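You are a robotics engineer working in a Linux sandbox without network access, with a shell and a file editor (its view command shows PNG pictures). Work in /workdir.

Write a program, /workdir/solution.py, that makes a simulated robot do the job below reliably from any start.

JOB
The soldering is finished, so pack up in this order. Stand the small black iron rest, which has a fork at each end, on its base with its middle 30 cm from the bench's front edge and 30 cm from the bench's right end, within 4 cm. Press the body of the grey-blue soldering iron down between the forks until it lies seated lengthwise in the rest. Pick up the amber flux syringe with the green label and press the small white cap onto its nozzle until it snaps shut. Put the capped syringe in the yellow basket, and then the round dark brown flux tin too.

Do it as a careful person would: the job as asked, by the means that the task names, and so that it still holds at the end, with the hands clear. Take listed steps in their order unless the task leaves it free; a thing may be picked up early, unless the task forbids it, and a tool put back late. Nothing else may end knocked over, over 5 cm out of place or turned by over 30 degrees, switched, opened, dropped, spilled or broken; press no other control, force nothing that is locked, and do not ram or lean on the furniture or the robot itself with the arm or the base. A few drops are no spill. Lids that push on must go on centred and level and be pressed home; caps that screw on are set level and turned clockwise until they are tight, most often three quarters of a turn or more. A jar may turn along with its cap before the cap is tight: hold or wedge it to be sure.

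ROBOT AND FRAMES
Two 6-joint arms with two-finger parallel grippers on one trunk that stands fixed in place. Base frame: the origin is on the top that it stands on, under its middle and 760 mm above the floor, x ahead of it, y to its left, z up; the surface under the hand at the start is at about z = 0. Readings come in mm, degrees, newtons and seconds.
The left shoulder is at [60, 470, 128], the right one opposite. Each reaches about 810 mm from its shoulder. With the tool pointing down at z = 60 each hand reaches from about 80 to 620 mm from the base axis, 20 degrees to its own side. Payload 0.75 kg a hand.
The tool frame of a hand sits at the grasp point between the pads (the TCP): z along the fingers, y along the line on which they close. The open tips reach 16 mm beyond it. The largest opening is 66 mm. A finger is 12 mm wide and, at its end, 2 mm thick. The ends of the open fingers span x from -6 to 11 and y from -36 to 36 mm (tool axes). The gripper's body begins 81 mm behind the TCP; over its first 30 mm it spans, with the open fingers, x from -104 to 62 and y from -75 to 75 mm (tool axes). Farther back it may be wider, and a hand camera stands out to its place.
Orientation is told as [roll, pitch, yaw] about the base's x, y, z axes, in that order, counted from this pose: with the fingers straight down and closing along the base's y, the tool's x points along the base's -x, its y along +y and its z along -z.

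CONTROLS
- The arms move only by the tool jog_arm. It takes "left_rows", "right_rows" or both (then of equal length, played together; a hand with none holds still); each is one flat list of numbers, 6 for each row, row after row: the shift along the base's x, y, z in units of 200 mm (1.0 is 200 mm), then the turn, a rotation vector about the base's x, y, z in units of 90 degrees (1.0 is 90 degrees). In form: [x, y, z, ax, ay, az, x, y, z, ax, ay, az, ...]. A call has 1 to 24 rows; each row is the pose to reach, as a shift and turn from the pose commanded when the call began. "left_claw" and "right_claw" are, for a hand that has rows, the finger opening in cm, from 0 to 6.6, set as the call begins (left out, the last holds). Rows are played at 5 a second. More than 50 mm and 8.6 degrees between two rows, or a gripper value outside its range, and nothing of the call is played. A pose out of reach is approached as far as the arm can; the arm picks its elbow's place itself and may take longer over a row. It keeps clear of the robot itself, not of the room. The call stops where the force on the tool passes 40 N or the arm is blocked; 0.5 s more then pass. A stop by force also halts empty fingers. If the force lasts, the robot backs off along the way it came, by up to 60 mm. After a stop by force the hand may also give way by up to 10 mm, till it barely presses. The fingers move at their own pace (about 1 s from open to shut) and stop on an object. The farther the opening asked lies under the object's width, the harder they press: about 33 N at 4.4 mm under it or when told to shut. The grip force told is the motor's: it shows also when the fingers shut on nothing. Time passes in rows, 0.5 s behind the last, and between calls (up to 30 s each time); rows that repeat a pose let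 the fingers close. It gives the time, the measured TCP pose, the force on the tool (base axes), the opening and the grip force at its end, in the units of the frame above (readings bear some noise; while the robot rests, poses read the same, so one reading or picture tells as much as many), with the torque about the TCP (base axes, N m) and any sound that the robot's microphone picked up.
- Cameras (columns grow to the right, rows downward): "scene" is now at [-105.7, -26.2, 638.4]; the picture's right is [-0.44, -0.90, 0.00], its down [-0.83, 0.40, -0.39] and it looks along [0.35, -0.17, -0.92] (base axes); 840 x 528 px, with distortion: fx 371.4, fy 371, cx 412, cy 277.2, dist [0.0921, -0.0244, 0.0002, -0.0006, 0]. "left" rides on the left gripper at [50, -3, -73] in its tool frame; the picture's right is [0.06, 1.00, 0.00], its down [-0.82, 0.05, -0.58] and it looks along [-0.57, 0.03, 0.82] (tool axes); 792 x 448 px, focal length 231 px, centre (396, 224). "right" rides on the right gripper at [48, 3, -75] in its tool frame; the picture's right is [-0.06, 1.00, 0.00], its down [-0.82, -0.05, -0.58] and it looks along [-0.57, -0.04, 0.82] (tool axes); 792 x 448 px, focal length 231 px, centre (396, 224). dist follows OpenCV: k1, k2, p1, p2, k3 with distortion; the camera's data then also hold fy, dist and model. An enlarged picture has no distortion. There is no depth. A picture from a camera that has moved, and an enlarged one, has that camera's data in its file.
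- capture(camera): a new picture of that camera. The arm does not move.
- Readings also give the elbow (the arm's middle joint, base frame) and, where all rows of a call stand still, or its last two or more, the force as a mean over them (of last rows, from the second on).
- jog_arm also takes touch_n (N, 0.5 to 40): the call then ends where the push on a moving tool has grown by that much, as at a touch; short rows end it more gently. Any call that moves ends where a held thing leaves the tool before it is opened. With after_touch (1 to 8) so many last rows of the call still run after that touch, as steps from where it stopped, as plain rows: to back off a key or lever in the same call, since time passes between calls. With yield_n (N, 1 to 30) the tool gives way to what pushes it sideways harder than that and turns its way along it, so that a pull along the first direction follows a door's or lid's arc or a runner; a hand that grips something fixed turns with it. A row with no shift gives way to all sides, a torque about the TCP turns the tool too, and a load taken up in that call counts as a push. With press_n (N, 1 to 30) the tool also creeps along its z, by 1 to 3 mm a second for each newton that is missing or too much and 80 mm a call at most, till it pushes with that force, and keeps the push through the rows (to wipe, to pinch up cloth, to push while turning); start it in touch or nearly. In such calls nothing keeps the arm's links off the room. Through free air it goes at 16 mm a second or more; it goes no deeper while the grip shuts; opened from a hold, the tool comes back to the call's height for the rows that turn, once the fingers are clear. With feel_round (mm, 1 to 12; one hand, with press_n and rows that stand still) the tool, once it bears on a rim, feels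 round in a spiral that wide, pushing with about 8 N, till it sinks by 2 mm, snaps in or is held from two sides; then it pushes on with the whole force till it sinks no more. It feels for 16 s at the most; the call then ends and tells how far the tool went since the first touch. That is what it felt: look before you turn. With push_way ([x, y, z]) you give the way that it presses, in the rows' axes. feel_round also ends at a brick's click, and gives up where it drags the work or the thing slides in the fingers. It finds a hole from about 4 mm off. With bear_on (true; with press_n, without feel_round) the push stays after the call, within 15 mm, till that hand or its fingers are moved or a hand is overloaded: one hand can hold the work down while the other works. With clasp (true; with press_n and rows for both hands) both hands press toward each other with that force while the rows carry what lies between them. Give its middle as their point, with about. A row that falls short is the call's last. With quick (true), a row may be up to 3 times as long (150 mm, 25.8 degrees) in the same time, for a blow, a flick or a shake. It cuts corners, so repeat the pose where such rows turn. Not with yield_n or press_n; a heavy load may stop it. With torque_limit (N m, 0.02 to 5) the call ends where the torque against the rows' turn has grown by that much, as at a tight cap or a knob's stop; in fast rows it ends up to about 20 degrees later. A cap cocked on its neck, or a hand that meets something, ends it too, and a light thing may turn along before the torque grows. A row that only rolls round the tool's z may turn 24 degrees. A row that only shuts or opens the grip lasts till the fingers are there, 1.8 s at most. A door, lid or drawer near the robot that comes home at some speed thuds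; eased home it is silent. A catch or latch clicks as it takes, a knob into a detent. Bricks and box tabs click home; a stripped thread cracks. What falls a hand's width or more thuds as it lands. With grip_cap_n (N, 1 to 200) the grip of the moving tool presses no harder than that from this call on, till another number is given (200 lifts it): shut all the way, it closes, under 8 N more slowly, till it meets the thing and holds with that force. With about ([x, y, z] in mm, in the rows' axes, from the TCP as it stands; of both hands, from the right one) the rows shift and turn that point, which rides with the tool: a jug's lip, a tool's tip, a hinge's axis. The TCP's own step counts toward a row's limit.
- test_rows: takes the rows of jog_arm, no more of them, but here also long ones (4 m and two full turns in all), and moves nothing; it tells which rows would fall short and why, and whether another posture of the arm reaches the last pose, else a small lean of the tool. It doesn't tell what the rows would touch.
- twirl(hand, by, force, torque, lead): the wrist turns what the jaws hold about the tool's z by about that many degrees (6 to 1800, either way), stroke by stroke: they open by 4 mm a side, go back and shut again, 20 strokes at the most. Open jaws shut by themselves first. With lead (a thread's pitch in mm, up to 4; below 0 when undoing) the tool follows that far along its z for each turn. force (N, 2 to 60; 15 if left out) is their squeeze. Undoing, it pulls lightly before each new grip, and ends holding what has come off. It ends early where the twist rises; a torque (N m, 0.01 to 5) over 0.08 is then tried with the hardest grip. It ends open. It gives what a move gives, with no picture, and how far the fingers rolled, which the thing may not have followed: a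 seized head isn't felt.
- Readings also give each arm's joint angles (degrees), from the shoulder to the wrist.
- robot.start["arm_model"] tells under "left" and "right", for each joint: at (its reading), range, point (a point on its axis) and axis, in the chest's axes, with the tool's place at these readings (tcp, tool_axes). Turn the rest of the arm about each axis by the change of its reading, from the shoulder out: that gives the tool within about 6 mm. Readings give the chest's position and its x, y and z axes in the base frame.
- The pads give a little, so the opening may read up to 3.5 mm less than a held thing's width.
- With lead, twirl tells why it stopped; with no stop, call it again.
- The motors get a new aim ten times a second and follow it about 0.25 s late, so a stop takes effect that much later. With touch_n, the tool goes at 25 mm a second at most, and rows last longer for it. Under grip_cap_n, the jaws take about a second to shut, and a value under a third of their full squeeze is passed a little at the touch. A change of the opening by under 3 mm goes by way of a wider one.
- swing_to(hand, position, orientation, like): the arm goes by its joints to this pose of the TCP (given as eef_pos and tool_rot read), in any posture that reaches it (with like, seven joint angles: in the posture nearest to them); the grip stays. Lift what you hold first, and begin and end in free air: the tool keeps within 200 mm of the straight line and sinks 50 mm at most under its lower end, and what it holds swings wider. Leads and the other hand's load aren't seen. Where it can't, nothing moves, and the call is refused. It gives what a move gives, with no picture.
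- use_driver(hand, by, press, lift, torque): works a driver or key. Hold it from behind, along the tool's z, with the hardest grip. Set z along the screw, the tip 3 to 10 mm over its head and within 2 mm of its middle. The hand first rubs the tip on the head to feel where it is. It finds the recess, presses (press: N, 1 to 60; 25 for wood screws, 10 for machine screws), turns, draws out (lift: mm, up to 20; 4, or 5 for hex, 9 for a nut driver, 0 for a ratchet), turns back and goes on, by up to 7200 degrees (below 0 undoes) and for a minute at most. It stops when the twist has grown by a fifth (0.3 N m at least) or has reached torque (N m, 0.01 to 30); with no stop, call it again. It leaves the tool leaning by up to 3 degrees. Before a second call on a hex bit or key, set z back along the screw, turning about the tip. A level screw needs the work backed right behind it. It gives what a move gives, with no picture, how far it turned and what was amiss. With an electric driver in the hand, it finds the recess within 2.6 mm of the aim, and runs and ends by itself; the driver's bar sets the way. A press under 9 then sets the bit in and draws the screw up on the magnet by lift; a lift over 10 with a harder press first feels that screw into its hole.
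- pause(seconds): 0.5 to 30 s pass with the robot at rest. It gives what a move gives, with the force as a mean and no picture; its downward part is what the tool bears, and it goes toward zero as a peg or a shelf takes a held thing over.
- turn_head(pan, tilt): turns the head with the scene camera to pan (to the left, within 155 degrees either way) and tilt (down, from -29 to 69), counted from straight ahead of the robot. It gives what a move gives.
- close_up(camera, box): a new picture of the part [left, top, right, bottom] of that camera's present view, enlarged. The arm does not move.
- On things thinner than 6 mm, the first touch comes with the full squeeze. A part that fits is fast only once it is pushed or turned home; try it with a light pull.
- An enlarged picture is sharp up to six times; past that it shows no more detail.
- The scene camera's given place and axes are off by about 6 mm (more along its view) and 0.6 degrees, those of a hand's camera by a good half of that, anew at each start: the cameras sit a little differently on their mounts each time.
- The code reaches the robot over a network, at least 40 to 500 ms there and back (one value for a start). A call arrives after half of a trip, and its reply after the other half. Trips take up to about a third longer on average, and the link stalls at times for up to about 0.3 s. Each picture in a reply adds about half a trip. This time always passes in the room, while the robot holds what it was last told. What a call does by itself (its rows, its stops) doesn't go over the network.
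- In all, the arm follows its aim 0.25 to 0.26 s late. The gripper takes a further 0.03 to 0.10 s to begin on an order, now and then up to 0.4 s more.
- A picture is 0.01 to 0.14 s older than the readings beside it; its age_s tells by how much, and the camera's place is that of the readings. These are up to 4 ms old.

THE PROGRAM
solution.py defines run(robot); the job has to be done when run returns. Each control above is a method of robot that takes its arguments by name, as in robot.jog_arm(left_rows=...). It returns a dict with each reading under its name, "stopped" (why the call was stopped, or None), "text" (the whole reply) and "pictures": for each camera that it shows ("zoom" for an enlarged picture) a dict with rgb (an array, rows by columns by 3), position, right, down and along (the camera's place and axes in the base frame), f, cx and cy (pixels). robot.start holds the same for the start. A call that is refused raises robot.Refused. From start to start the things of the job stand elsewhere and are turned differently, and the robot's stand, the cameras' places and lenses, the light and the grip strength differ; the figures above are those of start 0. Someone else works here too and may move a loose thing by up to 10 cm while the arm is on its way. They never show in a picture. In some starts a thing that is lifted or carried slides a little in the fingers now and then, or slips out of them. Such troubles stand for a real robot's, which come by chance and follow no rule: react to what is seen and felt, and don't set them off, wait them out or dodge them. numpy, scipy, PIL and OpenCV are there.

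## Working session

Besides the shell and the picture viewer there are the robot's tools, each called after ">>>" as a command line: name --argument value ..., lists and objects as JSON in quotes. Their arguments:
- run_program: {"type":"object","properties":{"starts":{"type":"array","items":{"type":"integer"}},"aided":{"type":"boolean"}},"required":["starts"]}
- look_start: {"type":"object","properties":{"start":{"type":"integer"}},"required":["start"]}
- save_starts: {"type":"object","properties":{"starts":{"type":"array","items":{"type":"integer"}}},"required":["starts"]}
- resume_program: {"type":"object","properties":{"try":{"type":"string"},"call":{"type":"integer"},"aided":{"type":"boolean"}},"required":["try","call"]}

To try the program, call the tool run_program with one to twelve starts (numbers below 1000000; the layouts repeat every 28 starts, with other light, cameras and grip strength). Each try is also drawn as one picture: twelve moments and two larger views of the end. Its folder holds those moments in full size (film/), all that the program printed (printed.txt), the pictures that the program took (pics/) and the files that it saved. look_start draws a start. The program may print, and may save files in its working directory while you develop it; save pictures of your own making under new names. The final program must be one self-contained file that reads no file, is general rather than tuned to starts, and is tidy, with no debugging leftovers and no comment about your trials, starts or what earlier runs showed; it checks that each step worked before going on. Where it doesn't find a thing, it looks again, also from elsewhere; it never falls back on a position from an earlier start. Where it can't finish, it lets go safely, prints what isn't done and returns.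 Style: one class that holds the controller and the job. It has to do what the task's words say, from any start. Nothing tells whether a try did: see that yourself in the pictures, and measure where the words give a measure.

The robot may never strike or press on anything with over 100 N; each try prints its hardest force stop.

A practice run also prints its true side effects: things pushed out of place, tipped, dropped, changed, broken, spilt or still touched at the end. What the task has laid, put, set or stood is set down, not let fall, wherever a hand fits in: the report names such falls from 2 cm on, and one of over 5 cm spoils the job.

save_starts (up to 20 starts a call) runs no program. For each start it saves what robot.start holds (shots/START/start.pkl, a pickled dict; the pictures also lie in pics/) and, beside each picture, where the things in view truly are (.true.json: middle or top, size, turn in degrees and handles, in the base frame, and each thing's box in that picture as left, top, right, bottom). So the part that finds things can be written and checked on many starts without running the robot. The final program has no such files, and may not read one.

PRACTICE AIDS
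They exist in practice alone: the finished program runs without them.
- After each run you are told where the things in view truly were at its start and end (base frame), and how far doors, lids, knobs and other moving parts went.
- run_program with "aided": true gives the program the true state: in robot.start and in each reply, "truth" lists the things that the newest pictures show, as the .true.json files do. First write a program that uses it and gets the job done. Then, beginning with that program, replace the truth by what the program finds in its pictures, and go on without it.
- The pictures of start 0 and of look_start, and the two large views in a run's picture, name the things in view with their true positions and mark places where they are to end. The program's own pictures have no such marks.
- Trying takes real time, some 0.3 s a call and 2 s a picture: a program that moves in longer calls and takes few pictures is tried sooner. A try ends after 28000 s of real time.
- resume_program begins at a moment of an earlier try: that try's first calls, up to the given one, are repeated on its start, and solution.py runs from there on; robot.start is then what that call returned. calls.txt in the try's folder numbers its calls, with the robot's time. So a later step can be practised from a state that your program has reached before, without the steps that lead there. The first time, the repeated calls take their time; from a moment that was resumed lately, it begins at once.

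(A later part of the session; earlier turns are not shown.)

```bash
cd /workdir && cat src/p0*.py src/p1*.py src/p2*.py
```

```text
"""Pack up the soldering bench: rest, iron, capped syringe and flux tin.

The head camera is calibrated on the wood grain of the bench, which also gives a map of that grain.
Each hand camera is calibrated on its own fingers and finds its place on the map, which corrects the
motor readings. Things are found by colour and measured by fitting their outlines. Units are mm and
degrees; a pose is a 4 x 4 matrix in the base frame; a hand's pose is that of the point between its
fingertips.
"""
import re
from functools import lru_cache
from itertools import product

import cv2
import numpy as np
from numpy.linalg import inv, norm
from scipy.ndimage import grey_dilation
from scipy.optimize import least_squares
from scipy.spatial import ConvexHull
from scipy.spatial.transform import Rotation

SIDE = {'right': 1, 'left': -1}
SHOULDER = {hand: np.array([60.0, -470.0 * side, 128.2]) for hand, side in SIDE.items()}
UPPER_ARM = np.array([60.0, 0.0, 300.0])
FOREARM = 300.0
WRIST_TO_TCP = 200.0
TCP_TO_TIPS = np.array([3.3, 0.0, 17.0])
JOINT_LOW = np.array([-170, -100, 22, -170, 15, -170])
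JOINT_HIGH = np.array([170, 67, 174, 170, 122, 170])
JOINT_MARGIN = np.array([12, 12, 36, 12, 12, 12])
# How far an arm's model may be off: six joint angles, three shifts of its base and two tilts.
ARM_DOUBT = np.array([1.5, 0.7, 0.7, 4, 1.5, 3, 5, 5, 3, 0.4, 0.4])
STIFFNESS = np.array([1.0, 3.8, 5.5, 1.4, 1.2, 0.2])  # N m for each degree that a command leads its joint
ROW_UNITS = np.array([200, 200, 200, 90, 90, 90])

MAP_CORNER = np.array([-260, -720])
MAP_SIZE = (780, 1140)
SURVEY_VIEWS = ((80, 69), (35, 42), (-40, 42), (-80, 69), (0, 69))
SEARCH_VIEWS = ((0, 69), (-70, 69), (70, 69))

RIM_HEIGHT = 94
PILE_HEIGHT = RIM_HEIGHT + 20  # allowed for broad things that lie across the basket's rim; slim ones get half
ROUND = ('cap', 'tin')

# Tones relative to the bench's wood: the usual value and the tolerance.
COLOURS = {
    'wood': ((-0.1, 0.06, 0.0), (0.6, 0.18, 0.035)),
    'black': ((-0.15, -0.25, 0.03), (0.45, 0.13, 0.035)),
    'blue': ((-0.1, -0.55, 0.02), (1.3, 0.17, 0.05)),
    'amber': ((0.25, 0.48, 0.18), (0.6, 0.27, 0.09)),
    'green': ((0.0, -0.35, 0.18), (0.8, 0.2, 0.09)),
    'white': ((0.95, -0.26, 0.03), (0.45, 0.15, 0.05)),
    'brown': ((-0.15, -0.04, 0.052), (0.7, 0.14, 0.03)),
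    'yellow': ((0.2, 1.6, 0.9), (1.2, 1.6, 0.75)),
}
# How a thing looks from above: the heights of its origin and of its top, the radius of its corners, the
# least score of a match, and its patches of colour, each as (colour, least x, greatest x, half width).
LOOKS = {
    'basket': (0, RIM_HEIGHT, 38, 0.25, [('yellow', -119, 119, 66)]),
    'syringe': (9, 10, 0, 0.4, [('amber', -36, -15, 9), ('green', -15, 21, 9), ('amber', 21, 36, 9), ('white', 36, 43, 6)]),
    'rest': (0, 8, 5, 0.35, [('black', -56, 56, 23)]),
    'iron': (8.5, 11, 4, 0.5, [('blue', -58, 58, 11)]),
    'tin': (5, 7, 27, 0.33, [('brown', -27, 27, 27)]),
    'cap': (6, 7, 7, 0.5, [('white', -7, 7, 7)]),
}
# The share of a thing's outline that has to lie on edges for the thing to count as seen, from afar and from close by.
FAR_FIT = {'basket': 0.35, 'syringe': 0.4, 'rest': 0.45, 'iron': 0.42, 'tin': 0.5, 'cap': 0.6}
NEAR_FIT = {'basket': 0.35, 'syringe': 0.42, 'rest': 0.5, 'iron': 0.5, 'tin': 0.45, 'cap': 0.5}

# Where the fingertips take a thing off the bench, in its own frame: the choices of x, the z, and the choices of yaw.
GRIPS = {
    'rest': ((34, -46), 6.5, (90, 270)),
    'iron': ((9,), -5.5, (0, 180)),
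    'syringe': ((0,), -5.5, (0, 180)),
    'cap': ((0,), -3.5, range(0, 360, 15)),
    'tin': ((0,), -3.8, range(0, 360, 15)),
}
SPARE_SHIFTS = {'iron': (-15, 20, -28, 40), 'syringe': (-15, 15, -28, 28)}
WIDTH = {'rest': 8, 'iron': 20, 'syringe': 18, 'cap': 13, 'tin': 53}
OPENING = {'rest': 28, 'iron': 33, 'syringe': 36, 'cap': 33, 'tin': 66}
TIN_THICKNESS = 10

REST_GOAL = (300, 300, 0)  # from the bench's front right corner
IRON_SEAT = (-21, 0, 26.5)  # in the rest's frame
CAP_SEAT = (49, 0, 0)  # in the syringe's frame

PLAY = 20
RELEASE = 7
HOVER = 45
CARRY = 22
SAFE_GAP = 15
WALL_GAP = 5
PILE_GAP = 10
TURNS = sorted(range(-165, 181, 15), key=abs)
ROUNDS = 10


class PackUp:
    """The controller and the job."""

    def __init__(self, robot):
        self.robot = robot
        self.state = dict(robot.start)
        self.random = np.random.default_rng(0)
        self.shapes = self.make_shapes()
        self.fence = self.skin(self.shapes['fence'])
        self.mount = {camera: np.eye(4) for camera in ('scene', *SIDE)}
        self.arm_error = {hand: np.zeros_like(ARM_DOUBT) for hand in SIDE}
        self.arm_covariance = {hand: np.diag(ARM_DOUBT ** 2) for hand in SIDE}
        self.lead = {hand: np.zeros(6) for hand in SIDE}
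        self.retreat = {}
        self.barred = []
        self.loads = {hand: {} for hand in SIDE}
        self.gripped = {}
        self.dropped = set()
        self.sightings = {}
        self.places = {'robot': np.eye(4)}
        self.cells = np.dstack([*(np.indices(MAP_SIZE) + MAP_CORNER[:, None, None]), np.zeros(MAP_SIZE)])
        self.grain = self.wood = self.bare = self.corner = self.pile = self.yellow = self.cap_sound = None
        self.capped = False
        self.stowed = {}

    # ------------------------------------------------------------------ geometry

    @staticmethod
    def frame(shift=(0, 0, 0), turn=(0, 0, 0)):
        """The pose with this position and rotation vector."""
        pose = np.eye(4)
        pose[:3, :3] = cv2.Rodrigues(np.radians(np.asarray(turn, float)))[0]
        pose[:3, 3] = shift
        return pose

    @staticmethod
    def apply(pose, points):
        return np.asarray(points, float) @ pose[:3, :3].T + pose[:3, 3]

    @staticmethod
    def step_to(start, end):
        """The shift and the rotation vector, in base axes, that lead from one pose to another."""
        turn = Rotation.from_matrix(end[:3, :3] @ start[:3, :3].T).as_rotvec(degrees=True)
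        return np.r_[end[:3, 3] - start[:3, 3], turn]

    @staticmethod
    def heading(pose):
        return np.degrees(np.arctan2(pose[1, 0], pose[0, 0]))

    def stepped(self, pose, step):
        result = self.frame(turn=step[3:]) @ pose
        result[:3, 3] = pose[:3, 3] + step[:3]
        return result

    def raised(self, pose, height):
        return self.frame((0, 0, height)) @ pose

    def backed(self, pose):
        return pose @ self.frame((0, 0, -HOVER))

    def pointing_down(self, point, yaw, pitch=0):
        """A hand pose with its x axis (the camera's side) toward yaw, leaning to that side by pitch."""
        return self.frame(point, (0, 0, yaw)) @ self.frame(turn=(0, pitch, 0)) @ self.frame(turn=(180, 0, 0))

    # ------------------------------------------------------------------ shapes, as lists of convex parts

    @staticmethod
    def part(points):
        hull = ConvexHull(points)
        return {'points': hull.points, 'faces': hull.simplices, 'planes': np.unique(hull.equations.round(5), axis=0)}

    def moved(self, pose, parts):
        return [{'points': self.apply(pose, part['points']), 'faces': part['faces'], 'planes': part['planes'] @ inv(pose)}
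                for part in parts]

    def box(self, xs, ys, zs):
        return self.part(list(product(xs, ys, zs)))

    def slab(self, *levels):
        """A part through level rounded rectangles, each as (z, half length, half width, corner radius)."""
        arc = np.radians(np.linspace(0, 90, 7))
        return self.part([(sx * (length - radius + radius * np.cos(a)), sy * (width - radius + radius * np.sin(a)), z)
                          for z, length, width, radius in levels for sx, sy, a in product((1, -1), (1, -1), arc)])

    def disc(self, *levels):
        """A part that is round about z, through (z, radius) levels."""
        return self.slab(*[(z, radius, radius, radius) for z, radius in levels])

    def rod(self, *sections, widen=1.0):
        """A part that is round about x, through (x, radius) sections."""
        return self.part([(x, widen * radius * np.cos(a), radius * np.sin(a))
                          for x, radius in sections for a in np.radians(np.arange(0, 360, 15))])

    def make_shapes(self):
        forks = [self.box(xs, ys, zs) for xs in ((30, 38), (-50, -42))
                 for ys, zs in (((-12, 12), (4, 18)), ((12, 17), (4, 28)), ((-17, -12), (4, 28)))]
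        mast = [self.disc((0, 50), (65, 50)), self.disc((65, 35), (100, 35)),
                *self.moved(self.frame((0, 0, 80), (0, -17.4, 0)), [self.disc((0, 18), (480, 18))])]
        base = [self.disc((0, 102), (20, 102)), self.disc((20, 70), (85, 70)), self.disc((85, 42), (150, 42)),
                self.box((-198, -60), (-50, 50), (0, 70))]
        guarded = [self.disc((0, 115), (90, 115)), self.disc((90, 70), (150, 70)), self.box((-210, 0), (-70, 70), (0, 103))]
        feet = [self.frame((x, y, 0)) for x, y, _ in SHOULDER.values()]
        return {
            'robot': mast + [part for foot in feet for part in self.moved(foot, base)],
            'fence': [self.box((-400, -60), (-1, 1), (195, 260)), *(part for foot in feet for part in self.moved(foot, guarded))],
            'forearm': [self.box((-22, 22), (-38, 38), (0, FOREARM + 20))],
            'wrist': [self.box((-25, 19), (-75, 75), (-130, -92)), self.box((19, 60), (-14, 14), (-128, -88)),
                      self.box((-108, -25), (-24, 24), (-175, -113)), self.box((-45, 35), (-40, 40), (-217, -120))],
            'rest': [self.slab((0, 56, 22, 5), (4, 56, 22, 5)), *forks],
            'iron': [self.slab((-8.5, 56, 8.2, 3), (-6.7, 57.7, 10, 4), (6.7, 57.7, 10, 4), (8.5, 56, 8.2, 3)),
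                     self.rod((57.8, 7), (69, 4)), self.rod((69, 2.6), (105, 2.6), (117.3, 0.3))],
            'syringe': [self.rod((-43, 9), (-37, 9), widen=4 / 3), self.rod((-37, 9), (-15, 9)),
                        self.rod((-15, 9), (21, 9)), self.rod((21, 9), (36, 9)), self.rod((36, 8.6), (43, 5))],
            'cap': [self.disc((-6, 6.1), (5, 6.1), (6, 5.4))],
            'tin': [self.disc((-5, 26), (4, 26)), self.disc((4, 26.2), (5, 26.2))],
            'hollow': [self.slab((4, 91, 31, 24), (86, 110, 56, 30), (PILE_HEIGHT, 111, 57, 30))],
            'long walls': [self.part([(x, side * y, z) for x in (-100, 100) for y, z in ((33, 0), (57, RIM_HEIGHT), (66, RIM_HEIGHT))])
                           for side in (1, -1)],
            'basket': [self.slab((0, 93, 33, 24), (86, 112, 58, 30)),
                       self.slab((86, 119.5, 66, 38), (RIM_HEIGHT, 119.5, 66, 38))],
        }

    @lru_cache(maxsize=32)
    def fingers(self, opening):
        """Both fingers, through sections given as (z, least x, greatest x, inner y, outer y)."""
        tip, knee, root = (0, -4.7, 4.7, 0, 0.4), (-45, -19.6, 12.6, 3.7, 23), (-70, -28, 23, 6, 27.3)
        slide = (-90, -24, 18, 7, 27.3)
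        return [self.part([(x, side * (opening / 2 + y), z) for z, *span in pair for x in span[:2] for y in span[2:]])
                for pair in ((tip, knee), (knee, root, slide)) for side in (1, -1)]

    def scenery(self, *skip):
        """The pose and the parts of everything known, but for the things and hands to skip."""
        items = [(pose, self.shapes[name]) for name, pose in self.places.items() if name not in skip]
        for hand in (hand for hand in SIDE if hand not in skip):
            items.append((self.pose(hand), self.fingers(self.opening(hand))))
            items += [(self.held(hand, name), self.shapes[name]) for name in self.loads[hand] if name not in skip]
        return items

    def skin(self, parts):
        """Points spread over the parts' surfaces, about 4 mm apart."""
        for part in (part for part in parts if 'skin' not in part):
            corners = part['points'][part['faces']]
            areas = norm(np.cross(corners[:, 1] - corners[:, 0], corners[:, 2] - corners[:, 0]), axis=1) / 2
            faces = self.random.choice(corners, int(areas.sum() / 16), p=areas / areas.sum())
            weights = self.random.dirichlet((1, 1, 1), len(faces))
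            part['skin'] = np.vstack([part['points'], np.einsum('ij,ijk->ik', weights, faces)])
        return np.vstack([part['skin'] for part in parts])

    @staticmethod
    def outside(part, points):
        """How far each point lies outside a part."""
        return (points @ part['planes'][:, :3].T + part['planes'][:, 3]).max(-1)

    def gap(self, pose, parts, points):
        """The least distance between the parts and the points, counted up to 30 mm."""
        points, least = self.apply(inv(pose), points), 30
        for part in parts:
            near = points
            for axis, (low, high) in enumerate(zip(part['points'].min(0) - least, part['points'].max(0) + least)):
                near = near[(near[:, axis] > low) & (near[:, axis] < high)]
            least = self.outside(part, near).min(initial=least)
        return least

    # ------------------------------------------------------------------ kinematics

    def links(self, hand, joints):
        """Poses of the forearm (at the elbow) and of the hand."""
        side = SIDE[hand]
        upper = self.frame(SHOULDER[hand], (0, 0, side * joints[0])) @ self.frame(turn=(0, joints[1], 0))
        fore = upper @ self.frame(UPPER_ARM, (0, joints[2], 0)) @ self.frame(turn=(0, 0, side * joints[3]))
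        wrist = fore @ self.frame((0, 0, FOREARM), (0, joints[4], 0)) @ self.frame(turn=(0, 0, side * joints[5]))
        return fore, wrist @ self.frame(TCP_TO_TIPS + (0, 0, WRIST_TO_TCP))

    def solve(self, hand, pose):
        """Joint angles for a hand pose, with the elbow up; the arm is stretched if it is too far."""
        side = SIDE[hand]
        x, y, z = self.apply(pose, -TCP_TO_TIPS - (0, 0, WRIST_TO_TCP)) - SHOULDER[hand]
        reach, upper = norm((x, y, z)), norm(UPPER_ARM)
        crank = np.arctan2(UPPER_ARM[0], UPPER_ARM[2])
        lift = np.arccos(min(1, (reach ** 2 + upper ** 2 - FOREARM ** 2) / (2 * reach * upper)))
        bend = np.arccos(min(1, (reach ** 2 - upper ** 2 - FOREARM ** 2) / (2 * upper * FOREARM)))
        waist, shoulder, elbow = np.degrees([np.arctan2(y, x), np.arccos(z / reach) - lift - crank, bend + crank])
        rest = inv(self.frame(turn=(0, 0, waist)) @ self.frame(turn=(0, shoulder + elbow, 0))) @ pose
        roll, pitch, twist = np.degrees([np.arctan2(rest[1, 2], rest[0, 2]), np.arccos(np.clip(rest[2, 2], -1, 1)),
                                         np.arctan2(rest[2, 1], -rest[2, 0])])
        return np.array([side * waist, shoulder, elbow, side * roll, pitch, side * twist])

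    def base_error(self, hand, error):
        return self.frame(SHOULDER[hand] + error[6:9], (*error[9:], 0)) @ self.frame(-SHOULDER[hand])

    def motors(self, hand, pose):
        """The joint readings at which a hand truly has a pose."""
        return self.solve(hand, inv(self.base_error(hand, self.arm_error[hand])) @ pose) - self.arm_error[hand][:6]

    def joint_room(self, hand, pose):
        """How much of its usual margin the tightest joint has left at a pose."""
< truncated lines 293-351 >
...make_view(camera, self.call('capture', camera=camera)['pictures'][camera])

    def close_up(self, view, point, radius):
        """An enlarged picture of the ball round a point, by the camera that has just taken the view."""
        middle = self.project(view, point)
        half = max(radius * view['focal'][0] / self.apply(inv(view['pose']), point)[2], view['rgb'].shape[0] / 12)
        size = view['rgb'].shape[1::-1]
        middle = np.clip(middle, 0, size)
        box = np.clip([middle - half, middle + half], 0, size).round().astype(int).ravel().tolist()
        return self.make_view(view['camera'], self.call('close_up', camera=view['camera'], box=box)['pictures']['zoom'])

    def look_round(self, pan, tilt):
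        if norm(np.subtract(self.state['head pan, tilt'], (pan, tilt))) > 1:
            self.call('turn_head', pan=pan, tilt=tilt)
        return self.capture('scene')

    def project(self, view, points):
        local = self.apply(inv(view['pose']), points)
        flat = local[..., :2] / np.maximum(local[..., 2:], 1)
        if view['dist'] is not None:
            k1, k2, p1, p2, k3 = view['dist']
            square = np.minimum((flat ** 2).sum(-1, keepdims=True), 3)
            flat = (flat * (1 + square * (k1 + square * (k2 + square * k3)) + 2 * (flat @ (p2, p1))[..., None])
                    + square * (p2, p1))
        return flat * view['focal'] + view['centre']

    @staticmethod
    def within(view, pixels):
        return ((pixels > 2) & (pixels < np.subtract(view['rgb'].shape[1::-1], 3))).all(-1)

    @staticmethod
    def sample(image, pixels):
        return cv2.remap(image, pixels.astype(np.float32), None, cv2.INTER_LINEAR, borderMode=cv2.BORDER_REPLICATE)

    @staticmethod
    def blur(image, sigma):
        return cv2.GaussianBlur(np.asarray(image, np.float32), (0, 0), sigma)

    @staticmethod
    def tones(rgb):
        """Brightness, warmth and greenness, on a logarithmic scale."""
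        red, green, blue = np.moveaxis(np.log(rgb + 10), -1, 0)
        return np.stack([(red + green + blue) / 3, red - blue, green - (red + blue) / 2], -1)

    def from_above(self, view, cells, screens=()):
        """The view's colours at a grid of points, and which of them it shows beside the screening things."""
        pixels = self.project(view, cells)
        free = np.ones(view['rgb'].shape[:2], np.uint8)
        for pose, parts in screens:
            for part in parts:
                points = self.apply(pose, part['points'])
                if self.apply(inv(view['pose']), points)[:, 2].min() > 1:
                    cv2.fillConvexPoly(free, cv2.convexHull(self.project(view, points).astype(np.int32)), 0)
        free = cv2.erode(free, np.ones((9, 9)))
        return self.sample(view['rgb'], pixels), self.within(view, pixels) & (self.sample(free, pixels) > 0)

    @staticmethod
    def window(point, radius):
        """The slices of the map that lie round a point."""
        middle = np.round(point[:2] - MAP_CORNER).astype(int)
        return tuple(slice(np.clip(m - radius, 0, size - 1), max(m + radius, 1)) for m, size in zip(middle, MAP_SIZE))

    # ------------------------------------------------------------------ calibration on the wood grain

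    def usual_tones(self, rgb, mask):
        return np.median(self.tones(self.blur(rgb, 1.2))[mask], axis=0) if mask.any() else 0

    def grain_of(self, view, cells, likely):
        """The wood's pattern at a grid of points on the bench, and where it is seen; 'likely' marks mostly wood."""
        rgb, shown = self.from_above(view, cells, self.scenery())
        tones = self.tones(self.blur(rgb, 1.2)) - self.usual_tones(rgb, likely & shown)
        usual, tolerance = COLOURS['wood']
        wood = shown & (abs(tones - usual) < tolerance).all(-1)
        wood = cv2.erode(cv2.medianBlur(wood.astype(np.uint8), 5), np.ones((5, 5)))

        def smooth(image, sigma):
            return self.blur(image * wood, sigma) / (self.blur(wood, sigma) + 1e-4)

        pattern = tones[..., 0] - smooth(tones[..., 0], 6)
        return (wood * pattern / np.sqrt(smooth(pattern ** 2, 8) + 2e-5)).astype(np.float32), wood > 0

    @staticmethod
    def match_grain(cells, pattern, reference, shared, reach, stride):
        """Patches of one pattern: their places, their places in the other, and how sure each axis is."""
        half, found = 17, []
        cover = cv2.blur(shared.astype(np.float32), (2 * half + 1, 2 * half + 1))
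        edge = half + reach
        for i, j in product(*(range(edge, size - edge, stride) for size in shared.shape)):
            if cover[i, j] < 0.7:
                continue
            scores = cv2.matchTemplate(reference[i - edge:i + edge + 1, j - edge:j + edge + 1],
                                       pattern[i - half:i + half + 1, j - half:j + half + 1], cv2.TM_CCORR_NORMED)
            _, best, _, (b, a) = cv2.minMaxLoc(scores)
            if best > 0.5 and 0 < a < 2 * reach and 0 < b < 2 * reach:
                before, after = scores[(a - 1, a), (b, b - 1)], scores[(a + 1, a), (b, b + 1)]
                sharpness = 2 * best - before - after + 1e-6
                shift = np.subtract((a, b), reach) + (after - before) / (2 * sharpness)
                found.append([cells[i, j], cells[i, j] + (*shift, 0), (*np.sqrt(sharpness * 10), 0)])
        return np.reshape(found, (-1, 3, 3)).transpose(1, 0, 2)

    @staticmethod
    def on_bench(pose, rays):
        """Where rays, given in the frame of a camera with this pose, meet the bench."""
        rays = rays @ pose[:3, :3].T
        return pose[:3, 3] - rays * pose[2, 3] / rays[:, 2:]

    def calibrate_head(self):
        """Find the head camera's mount that makes its views of the bench agree, and map the grain."""
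        views = [self.look_round(*head) for head in SURVEY_VIEWS]
        beside_mast = (abs(self.cells[..., 0] - 30) < 70) & (abs(abs(self.cells[..., 1]) - 200) < 120)
        mount = np.zeros(6)

        def disagreement(guess):
            poses = [view['told'] @ self.frame(guess[:3], guess[3:]) for view in views]
            gaps = [((self.on_bench(pose, rays) - self.on_bench(poses[-1], others)) * weights).ravel()
                    for pose, (rays, others, weights) in zip(poses, pairs)]
            return np.concatenate([*gaps, guess / (25, 25, 40, 3, 3, 3)])

        for reach, scales in ((36, (8, 2, 0.5)), (5, (0.2,)), (0, ())):
            for view in views:
                view['pose'] = view['told'] @ self.frame(mount[:3], mount[3:])
            patterns, woods = zip(*(self.grain_of(view, self.cells, beside_mast) for view in views))
            pairs = []
            for view, pattern, wood in zip(views[:-1] if reach else (), patterns, woods):
                here, there, weights = self.match_grain(self.cells, pattern, patterns[-1], wood & woods[-1], reach, 18)
                pairs.append((self.apply(inv(view['pose']), here), self.apply(inv(views[-1]['pose']), there), weights))
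            for scale in scales:
                mount = least_squares(disagreement, mount, loss='cauchy', f_scale=scale).x
        self.mount['scene'] = self.frame(mount[:3], mount[3:])
        self.wood = np.any(woods, axis=0)
        self.grain = (np.sum(patterns, axis=0) / np.maximum(np.sum(woods, axis=0), 1)).astype(np.float32)

    def register(self, view):
        """Correct an arm's model by the grain in its hand's view, as a Kalman filter; note in the view if that worked."""
        hand = view['camera']
        known, mounted = self.arm_error[hand], view['told'] @ self.mount[hand]
        prior = np.linalg.cholesky(inv(self.arm_covariance[hand] + np.diag(0.08 * ARM_DOUBT) ** 2)).T
        window = self.window(view['pose'][:3, 3], 330)
        cells = self.cells[window]

        def gaps(error):
            return (self.on_bench(self.correction(hand, error) @ mounted, rays) - there) * weights

        def misfit(error, scale):
            off = gaps(error)
            off /= 0.3 * np.hypot(1, norm(off, axis=1, keepdims=True) / scale)
            return np.r_[off.ravel(), prior @ (error - known)]

        for reach, scales in ((14, (6, 2)) if known.any() else (40, (20, 6, 2)), (6, (1,)), (4, (0.5,))):
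            pattern, wood = self.grain_of(self.corrected(view), cells, self.wood[window])
            here, there, weights = self.match_grain(cells, pattern, self.grain[window], wood & self.wood[window], reach, 13)
            rays = self.apply(inv(view['pose']), here)
            for scale in scales:
                solution = least_squares(misfit, self.arm_error[hand], args=(scale,))
                self.arm_error[hand] = solution.x
        view['placed'] = sum(norm(gaps(solution.x), axis=1) < 0.5) >= max(25, 0.6 * len(rays))
        if view['placed']:
            self.arm_covariance[hand] = inv(solution.jac.T @ solution.jac)
        else:
            self.arm_error[hand] = known
        self.corrected(view)

    def look(self, hand):
        view = self.capture(hand)
        self.register(view)
        return view

    def calibrate_hand(self, view):
        """Find a hand camera's mount from the fingers in its view, then the arm's errors."""
        hand = view['camera']
        told = self.reading(hand)
        fingers = self.fingers(self.opening(hand))
        seen, quality = told, 0
        for spread in ((5, 5, 7, 0, 0, 0), (2, 2, 2, 0.2, 0.2, 0.2)):
            seen, quality = self.fit(fingers[:2], seen, [{**view, 'pose': view['told']}], spread, [(seen, fingers[2:])])
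        if quality > 0.6:
            self.mount[hand] = inv(view['told']) @ told @ inv(seen) @ view['told']
            self.register(view)

    # ------------------------------------------------------------------ fitting outlines

    def hidden(self, eye, points, pose, part, margin):
        """Which points have a convex part, grown by margin, between them and the eye."""
        planes, local = part['planes'], inv(pose)
        start = self.apply(local, eye) @ planes[:, :3].T + planes[:, 3] - margin
        end = self.apply(local, points) @ planes[:, :3].T + planes[:, 3] - margin
        crossing = start / np.where(start == end, 1e-9, start - end)
        enters = np.where(end <= start, crossing, 0).max(1).clip(0)
        return enters < np.where(end > start, crossing, 1).min(1).clip(None, 1)

    def outline(self, parts, pose, view, screens):
        """Points on the visible outlines of the parts, and the outlines' normals in the picture."""
        points, normals = [], []
        spacing = norm(np.ptp(np.vstack([part['points'] for part in parts]), axis=0)) ** 0.5 / 7
        for part in parts:
            corners = self.apply(pose, part['points'])
            ring = corners[cv2.convexHull(self.project(view, corners).astype(np.float32), returnPoints=False).ravel()]
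            ring = np.vstack([ring, ring[0]])
            run = np.r_[0, np.cumsum(norm(np.diff(ring, axis=0), axis=1))]
            marks = np.arange(spacing / 2, run[-1], spacing)
            points.append(np.column_stack([np.interp(marks, run, column) for column in ring.T]))
            along = np.diff(self.project(view, ring), axis=0)[np.searchsorted(run, marks) - 1]
            normals.append(along[:, ::-1] * (1, -1) / (norm(along, axis=1, keepdims=True) + 1e-9))
        points, normals = np.vstack(points), np.vstack(normals)
        visible = self.within(view, self.project(view, points))
        for place, screen, margin in [(pose, parts, -0.2), *((*screen, 0.7) for screen in screens)]:
            for part in screen:
                visible &= ~self.hidden(view['pose'][:3, 3], points, place, part, margin)
        return points[visible], normals[visible]

    def edge_profiles(self, points, normals, pose, view, reach, tolerance):
        """For each outline point: how edge-like the view is along its normal, and how a change of pose moves it."""
        scale = view['focal'][0] / np.median(self.apply(inv(view['pose']), points)[:, 2])
        step = max(0.5, 0.12 * scale)
        count = int(min(reach * scale / step, 300)) + 6
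        pixels = self.project(view, points)
        lines = pixels[:, None] + normals[:, None] * step * np.arange(-count, count + 1)[:, None]
        sideways = normals[:, None, ::-1] * (2 * step, -2 * step)
        image = self.blur(view['rgb'], 1.2 * step)
        tones = self.tones(np.mean([self.sample(image, lines + k * sideways) for k in (-1, 0, 1)], axis=0))
        change = np.pad(norm((tones[:, 4:] - tones[:, :-4]) * (1, 1.25, 2.5), axis=2), ((0, 0), (2, 2)))
        peaks = (change >= cv2.dilate(change, np.ones((1, 5)))) * change ** 3 / (change ** 3 + 0.09 ** 3)
        width = max(tolerance * scale / step, 1.8)
        profiles = np.max([np.roll(peaks, k, axis=1) * np.exp(-0.5 * (k / width) ** 2)
                           for k in range(-int(2.5 * width), int(2.5 * width) + 1)], axis=0)
        profiles[:, (0, -1)] = 0
        local = self.apply(inv(pose), points)
        slopes = [((self.project(view, self.apply(pose @ self.frame(d[:3], d[3:]), local)) - pixels) * normals).sum(1)
                  for d in np.eye(6) * 0.1]
        return profiles.astype(np.float32), np.array(slopes) / (0.1 * step)

    def fit(self, parts, pose, views, spread, screens):
        """The pose near a guess at which the parts' outlines lie on edges, and the share of them that does.

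        The spread tells how far the guess may be off, as shifts and turns along the guess's own axes.
        """
        guess, spread, total, quality = pose, np.array(spread, float), np.zeros(6), 0.0
        for share, tolerance in ((1, 1.0), (0.4, 0.6), (0.15, 0.4)):
            reach = 3 + 3 * share * spread.max()
            outlines = [self.outline(parts, pose, view, screens) for view in views]
            evidence = [self.edge_profiles(points, normals, pose, view, reach, tolerance)
                        for view, (points, normals) in zip(views, outlines) if len(points)]
            count = sum(len(profiles) for profiles, _ in evidence)
            if count < 12:
                return guess, 0.0
            mean, scatter = np.zeros(6), np.diag(spread * share)
            for _ in range(7):
                tries = mean + self.random.normal(size=(1200, len(scatter))) @ scatter
                scores = sum(self.sample(profiles, np.dstack(np.broadcast_arrays(
                    tries @ slopes + profiles.shape[1] // 2, np.arange(len(profiles))))).sum(1)
                    for profiles, slopes in evidence) / count
                best = np.argsort(0.004 * (((total + tries) / (spread + 1e-9)) ** 2).sum(1) - scores)[:40]
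                mean, quality = tries[best[:5]].mean(0), scores[best[0]]
                scatter = (tries[best] - mean) / np.sqrt(len(best))
            total += mean
            pose = guess @ self.frame(total[:3], total[3:])
        return pose, float(quality)

    @staticmethod
    def best(fits):
        return max(fits, key=lambda found: found[1])
```

```bash
cd /workdir && sed -n 168,210p src/p1.py; sed -n 1,22p src/p2.py; cat src/p3.py
```

```text
        return self.solve(hand, inv(self.base_error(hand, self.arm_error[hand])) @ pose) - self.arm_error[hand][:6]

    def joint_room(self, hand, pose):
        """How much of its usual margin the tightest joint has left at a pose."""
        joints = self.motors(hand, pose)
        return min(((joints - JOINT_LOW) / JOINT_MARGIN).min(), (JOINT_HIGH - joints).min() / JOINT_MARGIN.min())

    def reading(self, hand):
        """The hand's pose as its motors tell it."""
        pose = self.frame(self.state[f'{hand}_eef_pos'])
        pose[:3, :3] = Rotation.from_euler('xyz', self.state[f'{hand}_tool_rot'], degrees=True).as_matrix()
        return pose @ self.frame(turn=(0, 180, 0)) @ self.frame(TCP_TO_TIPS)

    def joints(self, hand):
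        return self.solve(hand, self.reading(hand))

    def correction(self, hand, error):
        """What turns the present readings into true poses, if the arm's model has this error."""
        joints = np.delete(self.state[f'{hand}_joint angles'], 2)
        return self.base_error(hand, error) @ self.links(hand, joints + error[:6])[1] @ inv(self.links(hand, joints)[1])

    def pose(self, hand):
        return self.correction(hand, self.arm_error[hand]) @ self.reading(hand)

    def held(self, hand, name):
        return self.pose(hand) @ self.loads[hand][name]

    def opening(self, hand):
        return self.state[f'{hand}_width']

    def slipped(self, hand):
        """Say if a hand's fingers have shut farther than its load allows."""
        return bool(self.loads[hand]) and self.opening(hand) < self.gripped[hand] - 5.5

    def call(self, control, **arguments):
        """Use a control; keep track of the cap's last sound, and of how far the joints creep toward their commands."""
        commands = {hand: self.joints(hand) + self.lead[hand] for hand in SIDE}
        reply = getattr(self.robot, control)(**arguments)
        self.state.update(reply)
        self.cap_sound = [self.cap_sound, *re.findall('snap|pop', str(reply.get('heard')))][-1]
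        self.lead = {hand: commands[hand] - self.joints(hand) for hand in SIDE}
        return reply

    # ------------------------------------------------------------------ pictures

    def make_view(self, camera, picture):
        """A picture with its lens and with its camera's pose, as told and as corrected."""
        told = self.frame(picture['position'])
        told[:3, :3] = Rotation.from_matrix(np.column_stack([picture[k] for k in ('right', 'down', 'along')])).as_matrix()
        return self.corrected({'camera': camera, 'rgb': np.asarray(picture['rgb'], np.float32), 'told': told,
                               'focal': np.array([picture['f'], picture.get('fy', picture['f'])]),
                               'centre': np.array([picture['cx'], picture['cy']]) - 0.5, 'dist': picture.get('dist')})

    def corrected(self, view):
        """Bring the pose of a camera's newest view up to date with the calibration."""
        camera = view['camera']
        view['pose'] = view['told'] @ self.mount[camera]
        if camera in SIDE:
            view['pose'] = self.correction(camera, self.arm_error[camera]) @ view['pose']
        return view

    def capture(self, camera):
        return self.make_view(camera, self.call('capture', camera=camera)['pictures'][camera])

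    def close_up(self, view, point, radius):

    # ------------------------------------------------------------------ finding things

    def likeness(self, view, height, colour):
        """How much every second cell of the map, raised to a height, has a colour: from 0 to 1."""
        cells, hands = self.cells[::2, ::2], self.scenery(*self.places)
        rgb, shown = self.from_above(view, cells, hands)
        wood = self.usual_tones(rgb, self.wood[::2, ::2] & shown)
        rgb, shown = self.from_above(view, cells + (0, 0, height), hands)
        usual, tolerance = COLOURS[colour]
        off = (self.tones(self.blur(rgb, 1.2)) - wood - usual) / tolerance
        return (shown / (1 + np.square(np.square(off)).sum(-1))).astype(np.float32)

    def candidates(self, name, view):
        """Up to five poses on the bench at which the view has the colours of a thing, each with a score."""
        middle, top, radius, least, patches = LOOKS[name]
        cells = self.cells[::2, ::2]
        reach = int(max(np.hypot(high, half) for _, _, high, half in patches) / 2) + 8
        offsets = 2.0 * np.moveaxis(np.mgrid[-reach:reach + 1, -reach:reach + 1, :1], 0, -1)[:, :, 0]
        yaws = np.arange(0, 360, 360 if name in ROUND else 7.5)
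        scores = np.zeros((len(yaws), *cells.shape[:2]), np.float32)
        for colour, low, high, half in patches:
            likeness = self.likeness(view, top, colour)
            for score, yaw in zip(scores, yaws):
                x, y, _ = np.moveaxis(self.apply(self.frame(turn=(0, 0, -yaw)), offsets), -1, 0)
                beyond = norm((np.array([low - x, x - high, abs(y) - half]) + radius).clip(0), axis=0) - radius
                patch, border = abs(beyond + 7) <= 7, abs(beyond - 8) < 5
                score += cv2.filter2D(likeness, -1, patch / patch.sum() - border / border.sum()) / len(patches)
        scores *= (self.apply(inv(self.corner), cells)[..., :2] > 0).all(-1)
        if name == 'cap':
            scores *= self.blur(self.wood[::2, ::2], 12) > 0.25
        found = []
        for _ in range(5):
            turn, i, j = np.unravel_index(scores.argmax(), scores.shape)
            if scores[turn, i, j] > least:
                found.append((self.frame(cells[i, j] + (0, 0, middle), (0, 0, yaws[turn])), scores[turn, i, j]))
            scores[:, norm(cells - cells[i, j], axis=-1) < 1.5 * reach] = 0
        return found

    def measure(self, name, pose, views, doubt):
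        """Fit a thing that lies on the bench, its place known to 'doubt' mm."""
        spread = (doubt, doubt, 0, 0, 0, 0 if name in ROUND else doubt)
        return self.fit(self.shapes[name], pose, views, spread, self.scenery(name))

    def enlarge(self, view, name, pose):
        size = max(norm(part['points'], axis=1).max() for part in self.shapes[name])
        return self.close_up(view, pose[:3, 3], size + 10)

    def measure_either_way(self, name, pose, view, doubt):
        """Fit a thing as it is guessed and end for end; the rest may be mistaken about its plate or about its forks."""
        flips = [self.frame((x, 0, 0), (0, 0, 180)) for x in ((0, -12) if name == 'rest' else (0,))]
        return self.best(self.measure(name, pose @ flip, [view], doubt) for flip in (np.eye(4), *flips))

    def accept(self, name, view, pose, quality):
        """Say if a fit is good enough; if so, note the thing's place and the view that shows it."""
        if quality > FAR_FIT[name]:
            self.places[name], self.sightings[name] = pose, view
        return quality > FAR_FIT[name]

    def spot(self, name, view):
        """Say if a new view shows a thing on the bench, and note its place."""
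        fits = [(*self.measure_either_way(name, pose, view, 4), score) for pose, score in self.candidates(name, view)
                if all(self.gap(place, parts, pose[None, :3, 3]) > 2 for place, parts in self.scenery(name))]
        for pose, *_ in sorted(fits, key=lambda found: -found[1] - found[2])[:2]:
            detail = self.enlarge(view, name, pose)
            if self.accept(name, detail, *self.measure_either_way(name, pose, detail, 3)):
                return True
        return False

    def find(self, name):
        return any(self.spot(name, self.look_round(*head)) for head in SEARCH_VIEWS)

    def seek(self, name):
        """Look from the empty hands for a thing that the head has not found."""
        for hand, x in product(SIDE, (100, 300)):
            if name not in self.places and not self.loads[hand]:
                self.travel(hand, self.pointing_down((x, -170 * SIDE[hand], 180), 180 + 60 * SIDE[hand]))
                self.spot(name, self.look(hand))
                self.park(hand)
        self.require(name in self.places, f'the {name} cannot be found')

    def confirm(self, name, pose):
        """Say if the head camera sees a thing at about this pose, and note its place."""
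        detail = self.enlarge(self.look_round(*SEARCH_VIEWS[0]), name, pose)
        pose, quality = self.measure(name, pose, [detail], 3)
        return quality > 0.6 and self.accept(name, detail, pose, quality)

    def review(self, views):
        """Find anew any loose thing at whose place one of the views shows bare wood."""
        wood = np.max([self.blur(self.likeness(view, 8, 'wood'), 2) for view in views], axis=0)
        for name in [name for name in WIDTH if name in self.places]:
            if wood.flat[norm(self.cells[::2, ::2] - self.places[name][:3, 3], axis=-1).argmin()] > 0.7:
                self.find(name)

    def find_corner(self):
        """The pose of the bench's front right corner, with x leading away from the front edge."""
        wood = self.cells[self.wood]
        white = self.likeness(self.look_round(*SEARCH_VIEWS[0]), 0, 'white') > 0.2
        top = self.cells[self.wood | white.repeat(2, axis=0).repeat(2, axis=1)]
        marks = np.arange(-700, 0, 3)

        def longest_edge(points, yaw):
            counts = np.histogram(points @ self.frame(turn=(0, 0, yaw))[:3, 0], marks)[0]
            rises = counts[2:] - counts[:-2]
            return rises.max(), marks[rises.argmax() + 1], yaw

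        _, front, yaw = max(longest_edge(wood, yaw) for yaw in np.arange(-20, 20.1, 0.5))
        _, end, _ = longest_edge(top, yaw + 90)
        return self.frame(turn=(0, 0, yaw)) @ self.frame((front, end, 0))

    def map_basket(self, views):
        """Points on whatever all views show to lie across the basket's rim, and the area of yellow that they show."""
        level, cells = RIM_HEIGHT + 6, self.apply(inv(self.places['basket']), self.cells[::2, ::2]) * (1, 1, 0)
        beyond = self.outside(self.shapes['basket'][-1], cells + (0, 0, RIM_HEIGHT))
        pile, area = beyond < 45, 0
        for view in views:
            rgb, shown = self.from_above(view, self.cells[::2, ::2] + (0, 0, level), self.scenery(*self.places))
            yellowness = (rgb[..., :2].min(-1) - rgb[..., 2]) * shown * (beyond < 45)
            yellow = yellowness >= 0.5 * np.percentile(yellowness[beyond < 1], 90)
            bench = (self.likeness(view, level, 'wood') + self.likeness(view, level, 'white') > 0.4) & (beyond > 1)
            blocked = ~yellow & ~bench & shown & (beyond < 45)
            labels = cv2.connectedComponents(blocked.astype(np.uint8))[1]
            large = blocked & (np.bincount(labels.ravel())[labels] > 60)
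            pile &= ~shown | (cv2.morphologyEx(large.astype(np.uint8), cv2.MORPH_CLOSE, np.ones((5, 5))) > 0)
            area += 4 * yellow[beyond < 1].sum()
        broad = cv2.morphologyEx(pile.astype(np.uint8), cv2.MORPH_OPEN, np.ones((15, 15))) > 0
        layers = ((pile, RIM_HEIGHT), (pile, (RIM_HEIGHT + PILE_HEIGHT) / 2), (broad, PILE_HEIGHT))
        return np.vstack([cells[mask] + (0, 0, height) for mask, height in layers]), area

    def find_stowed_syringe(self, views):
        """The syringe's pose in the basket, near where it was left: it is bluer than the basket, and redder but for its label."""
        basket, marks = self.places['basket'], np.outer(np.arange(-40, 55, 7.2), (1, 0, 0))
        reds = np.select([abs(marks[:, 0] - 3) < 18, abs(marks[:, 0]) < 36], [-1, 1])
        feet = np.array(list(product(range(-88, 89, 4), range(-32, 33, 4), [12])))
        leans = [self.frame(turn=(0, 0, yaw)) @ self.frame(turn=(0, -rise, 0)) @ self.frame((43, 0, 0))
                 for yaw, rise in product(range(0, 360, 6), range(0, 73, 6))]
        hues = [np.log((rgb[..., ::2] + 10) / (rgb[..., 1:2] + 10)) for rgb in (self.blur(view['rgb'], 2.5) for view in views)]

        def hues_at(points):
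            return np.array([self.sample(hue, self.project(view, self.apply(basket, points))) for hue, view in zip(hues, views)])

        def best_foot(lean):
            points = feet[:, None] + self.apply(lean, marks)
            seen = (hues_at(points) - yellow).clip((-0.25, 0), (0.25, 0.6)).sum(0)
            possible = (self.outside(self.shapes['hollow'][0], points[:, -1]) < 0) & (abs(feet[:, 0] + lean[0, 3] - left_at) < 50)
            scores = possible * (seen[..., 0] @ reds + 0.4 * seen[..., 1].sum(1))
            return basket @ self.frame(feet[scores.argmax()]) @ lean, scores.max()

        left_at = self.stowed['syringe'][0, 3]
        yellow = np.median(hues_at(feet[None, abs(feet[:, 0] - left_at) < 50]), axis=2, keepdims=True)
        guesses = sorted(map(best_foot, leans), key=lambda found: -found[1])[:40]
        screens = [(basket, self.shapes['long walls'])]
        pose, _ = self.best(self.fit(self.shapes['syringe'], guess, views, (2, 2, 2, 0, 3, 3), screens) for guess, _ in guesses)
        return inv(basket) @ pose

    def map_bare(self):
        """The cells of the bench that hold nothing, or just the things of the job."""
        view = self.look_round(*SEARCH_VIEWS[0])
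        things = [(pose, self.shapes[name]) for name, pose in self.places.items() if name in WIDTH]
        covered = self.from_above(view, self.cells)[1] & ~self.from_above(view, self.cells, things)[1]
        bare = cv2.morphologyEx((self.wood | covered).astype(np.uint8), cv2.MORPH_CLOSE, np.ones((15, 15)))
        return bare * (self.apply(inv(self.corner), self.cells)[..., :2] > 20).all(-1)

    def spots(self, radius, near):
        """Points with that much bare bench round them, those near a pose first."""
        spots = self.cells[::25, ::25][cv2.distanceTransform(self.bare, cv2.DIST_L2, 3)[::25, ::25] > radius]
        return spots[norm(spots - near[:3, 3], axis=1).argsort()]
```

```bash
cd /workdir && cat src/p4.py
```

```text
    # ------------------------------------------------------------------ planning

    def obstacles(self, *skip):
        """Points on all but the things and hands to skip."""
        items = self.scenery(*skip)
        for hand in (hand for hand in SIDE if hand not in skip):
            items += zip(self.links(hand, self.solve(hand, self.pose(hand))), (self.shapes['forearm'], self.shapes['wrist']))
        return np.vstack([self.apply(self.places['basket'], self.pile), *(self.apply(pose, self.skin(parts)) for pose, parts in items)])

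    def hand_shape(self, opening, loads):
        held = [{**part, 'held': True} for name, pose in loads.items() for part in self.moved(pose, self.shapes[name])]
        return [*self.fingers(opening), *self.shapes['wrist'], *held]

    def lowest(self, pose, parts):
        return min(self.apply(pose, part['points'])[:, 2].min() for part in parts)

    def clearance(self, hand, pose, parts, obstacles):
        """The room that a forearm and its hand have at a pose; a fence keeps them before the mast and off the arms' bases."""
        if any(norm(self.step_to(pose, barred)) < 12 for barred in self.barred):
            return 0
        elbow = self.links(hand, self.solve(hand, pose))[0]
        return min(self.lowest(pose, self.shapes['wrist']), self.gap(pose, parts, obstacles),
                   self.gap(pose, [part for part in parts if 'held' not in part], self.fence),
                   *(self.gap(elbow, self.shapes['forearm'], points) for points in (obstacles, self.fence)))

    def easiest(self, options, least=0.1):
        """The choice that leaves joints and hands the most room, early ones preferred; None if none has the least share.

        Each option is a choice and its stations; a station is what clearance() takes.
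        """
        best = None
        for choice, stations in options:
            ease = 1
            for hand, pose, *_ in stations:
                if ease > least:
                    ease = min(ease, self.joint_room(hand, pose))
            for station in stations:
                if ease > least:
                    ease = min(ease, self.clearance(*station) / SAFE_GAP)
            if ease > least:
                best, least = choice, ease + 0.1
            if least >= 1:
                break
        return best

    def nearest_first(self, options):
        """Options in the order of how high their first two stations are, and how far joints and loads have to move."""
        poses = {hand: self.pose(hand) for hand in SIDE}
        joints = {hand: self.solve(hand, poses[hand]) for hand in SIDE}

        def effort(hand, pose, *_):
            carried = len(self.loads[hand]) * norm(pose[:3, 3] - poses[hand][:3, 3])
            return norm(self.solve(hand, pose) - joints[hand]) + pose[2, 3] + 0.5 * carried

        return sorted(options, key=lambda option: sum(effort(*station) for station in option[1][:2]))

    @staticmethod
    def eased(count):
        """Shares of a way that takes 'count' steps at full pace, with a gentle start and end."""
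        paces = np.convolve(np.ones(int(count) + 1), (1, 1, 1, 0.3))
        return np.cumsum(paces) / paces.sum()

    def arc(self, hand, start, end):
        """Poses close together on the way from one set of joint angles to another."""
        poses = [self.links(hand, joints)[1] for joints in np.linspace(start, end, 11)]
        steps = np.array([self.step_to(*pair) for pair in zip(poses, poses[1:])])
        count = 10 * max(norm(steps[:, :3], axis=1).max() / 28, norm(steps[:, 3:], axis=1).max() / 6.5)
        return [self.links(hand, start + share * (end - start))[1] for share in self.eased(count)]

    def detours(self, hand, start, end):
        """Ways between two poses, as sets of joint angles: lifted, drawn inward or through chance points; short and low first."""
        low, high = np.array([JOINT_LOW + 3, JOINT_HIGH - 3]) + self.arm_error[hand][:6]

        def way(lift, pull):
            corners = []
            for pose in (start, end):
                inward = (SHOULDER[hand] - pose[:3, 3])[:2]
                rise = max(0, min(start[2, 3], end[2, 3]) + lift - pose[2, 3])
                corners.append(self.solve(hand, self.frame((*inward * pull / norm(inward), rise)) @ pose).clip(low, high))
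            return np.array([self.solve(hand, start), *corners, self.solve(hand, end)])

        def bent(joints):
            joints = np.insert(joints, 2, self.random.uniform(joints[1:3].min(0), joints[1:3].max(0)), axis=0)
            for corner, size in zip(joints[1:4], self.random.uniform((0, 0.7, 0), 1)):
                pose = self.stepped(self.links(hand, corner)[1], size * self.random.normal(0, (35, 35, 15, 10, 10, 15)))
                corner[:] = self.solve(hand, pose).clip(low, high)
            return joints

        def effort(joints):
            joints = np.linspace(joints[:-1], joints[1:], 4, axis=1).reshape(-1, 6)
            tips = np.array([self.links(hand, angles)[1][:3, 3] for angles in joints])
            return norm(np.diff(np.hstack([tips, joints]), axis=0), axis=1).sum() + 3 * tips[:, 2].max()

        ways = [way(lift, pull) for lift, pull in product(range(0, 251, 25), (0, 50, 100, 160))]
        yield from ways[:12:4]
        for count in (10, 20, 40):
            yield from sorted(ways + [bent(joints) for joints in ways[4:32] * count], key=effort)

    def route(self, hand, end, parts):
        """The first clear way to a pose, as legs of poses; it may come close to things only near its ends."""
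        start, obstacles = self.pose(hand), self.obstacles(hand)

        def room(pose):
            return min(self.clearance(hand, pose, parts, obstacles), self.lowest(pose, parts))

        def spare(pose):
            return room(pose) - min(1.3 * SAFE_GAP, *(gap - 2 + 0.15 * norm(pose[:3, 3] - point) for point, gap in ends))

        ends, best, best_spare = [(pose[:3, 3], room(pose)) for pose in (start, end)], None, -SAFE_GAP
        for way in self.detours(hand, start, end):
            legs = [self.arc(hand, *pair) for pair in zip(way, way[1:]) if not np.allclose(*pair, atol=0.05)]
            least = 0
            for pose in (pose for leg in legs for pose in leg):
                if least > best_spare:
                    least = min(least, spare(pose))
            if least > best_spare:
                best, best_spare = legs, least + 3
            if best_spare >= 0:
                break
        if best is None:
            self.barred.append(end)
        self.require(best is not None, f'the {hand} hand has no clear way')
        return best

    # ------------------------------------------------------------------ moving

    def rows(self, hand, start, aims):
        """The argument that commands a hand from one set of joint angles through others."""
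        first, *ends = (self.links(hand, joints)[1] @ self.frame(-TCP_TO_TIPS) for joints in (start, *aims))
        return {f'{hand}_rows': np.ravel([self.step_to(first, end) / ROW_UNITS for end in ends]).tolist()}

    def in_reach(self, hand, pose):
        """Say if the robot's own checks allow a hand to go to a pose close by."""
        return 'every row is in reach' in self.robot.test_rows(**self.rows(hand, self.joints(hand), [self.motors(hand, pose)]))['text']

    def drive(self, hand, aims, **options):
        """Command sets of joint angles that lie close together, and wait for the arm."""
        last = self.joints(hand) + self.lead[hand]
        for batch in (aims[first:first + 21] for first in range(0, len(aims), 21)):
            stopped = self.call('jog_arm', **self.rows(hand, last, [*batch, batch[-1], batch[-1]]), **options)['stopped']
            self.lead[hand] = np.zeros(6)
            self.require(not stopped, f'the {hand} arm was {stopped}')
            self.require(not self.slipped(hand), f'the load of the {hand} hand has slipped')
            last = batch[-1]
        self.lead[hand] = last - self.joints(hand)

    @staticmethod
    def dead_band(joints):
        """The least and the greatest lead of each joint's command at which friction holds the joint still."""
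        shoulder, forearm = np.radians(np.cumsum(joints[1:3]))
        reach = (UPPER_ARM @ (np.cos(shoulder), 0, np.sin(shoulder)) + FOREARM * np.sin(forearm)) / 1000
        sag = np.array([0, 1.25 - 4.3 * reach, 0.1 - 1.4 * reach, 0, 0, 0])
        friction = np.array([0.1, 0.25 + 1.9 * reach, 0.42, 0.22, 0.26, 0.05])
        return sag - friction, sag + friction

    def follow(self, hand, poses):
        """Move through poses that lie close together, leading each joint by its sag and friction."""
        path = np.array([self.motors(hand, pose) for pose in (self.pose(hand), *poses)])
        path += self.joints(hand) - path[0]
        leads = [np.clip(self.lead[hand], *self.dead_band(path[0]))]
        for before, joints in zip(path, path[1:]):
            leads.append(np.clip(leads[-1] + 12 * (joints - before), *self.dead_band(joints)))
        self.lead[hand] = leads[0]
        self.drive(hand, path[1:] + leads[1:])
        self.lead[hand] = np.where(np.ptp(path, axis=0) > 0.5, leads[-1], self.lead[hand])

    def slide(self, hand, end, stride=10):
        """Move straight to a pose."""
        start = self.pose(hand)
        step = self.step_to(start, end)
        count = max(norm(step[:3]) / stride, norm(step[3:]) / 4)
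        self.follow(hand, [self.stepped(start, share * step) for share in self.eased(count)])

    def settle(self, hand, pose, tolerance=1.0):
        """Move straight to a pose, and make up for what the soft joints leave undone unless the hand bears on something."""
        for _ in range(4):
            error = self.step_to(self.pose(hand), pose)
            if norm(error[:3] / tolerance) < 1 and norm(error[3:]) < 2:
                return
            self.slide(hand, pose)
            arrived = norm(self.step_to(self.pose(hand), pose)[:3]) < 13
            if not arrived:
                self.barred.append(pose)
            self.require(arrived, f'the {hand} hand is held up')
            if norm(self.state[f'{hand}_wrist_force']) > 20:
                return

    def press(self, hand, force):
        """Press straight down on what the hand or its load touches, with about this many newtons, and ease off."""
        joints = self.joints(hand)
        heights = np.array([self.links(hand, joints + turn)[1][2, 3] for turn in np.eye(7, 6) * 0.1])
        levers = (heights[-1] - heights[:-1]) / np.radians(0.1) / 1000
        start = joints + self.lead[hand]
        self.drive(hand, np.linspace(start, start + force * levers / STIFFNESS, 6)[1:])
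        joints = self.joints(hand)
        self.drive(hand, joints + np.linspace(self.lead[hand], np.mean(self.dead_band(joints), axis=0), 4)[1:])

    def feel(self, hand, force, **options):
        """Let the hand creep forward till it presses with this force."""
        self.call('jog_arm', **{f'{hand}_rows': [0] * 36}, press_n=force, **options)
        self.lead[hand] = np.zeros(6)

    def travel(self, hand, pose):
        """Move by a clear way to a pose, which is where the hand returns to after any trouble close by."""
        self.retreat.pop(hand, None)
        for leg in self.route(hand, pose, self.hand_shape(self.opening(hand), self.loads[hand])):
            self.follow(hand, leg)
        self.retreat[hand] = pose

    def back_off(self, hand, pose):
        self.retreat.pop(hand, None)
        self.slide(hand, pose)

    def set_claw(self, hand, opening):
        self.drive(hand, [self.joints(hand) + self.lead[hand]], **{f'{hand}_claw': min(opening, 66) / 10})

    def park(self, hand):
        """Take a hand out of the way of the other and of the head camera; a load stays low over the bare bench."""
        pose = self.pointing_down(SHOULDER[hand] + (170, 110 * SIDE[hand], 50), 180 + 33 * SIDE[hand])
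        if self.loads[hand]:
            parts, obstacles = self.hand_shape(self.opening(hand), self.loads[hand]), self.obstacles(hand)
            spots = sorted(self.spots(25, self.pose(hand)), key=lambda spot: -min(norm(spot - SHOULDER[hand] * (1, -1, 0)), 830))
            height = CARRY - self.lowest(self.pointing_down((0, 0, 0), 0), parts)
            poses = (self.pointing_down(spot + (0, 0, height), 120 * SIDE[hand] + turn) for spot in spots for turn in TURNS[:13])
            pose = self.easiest((pose, [(hand, pose, parts, obstacles)]) for pose in poses)
            self.require(pose is not None, f'there is no room for the {hand} hand to wait')
        if norm(self.step_to(self.pose(hand), pose)) > SAFE_GAP:
            self.travel(hand, pose)

    @staticmethod
    def require(condition, trouble):
        if not condition:
            raise RuntimeError(trouble)
```

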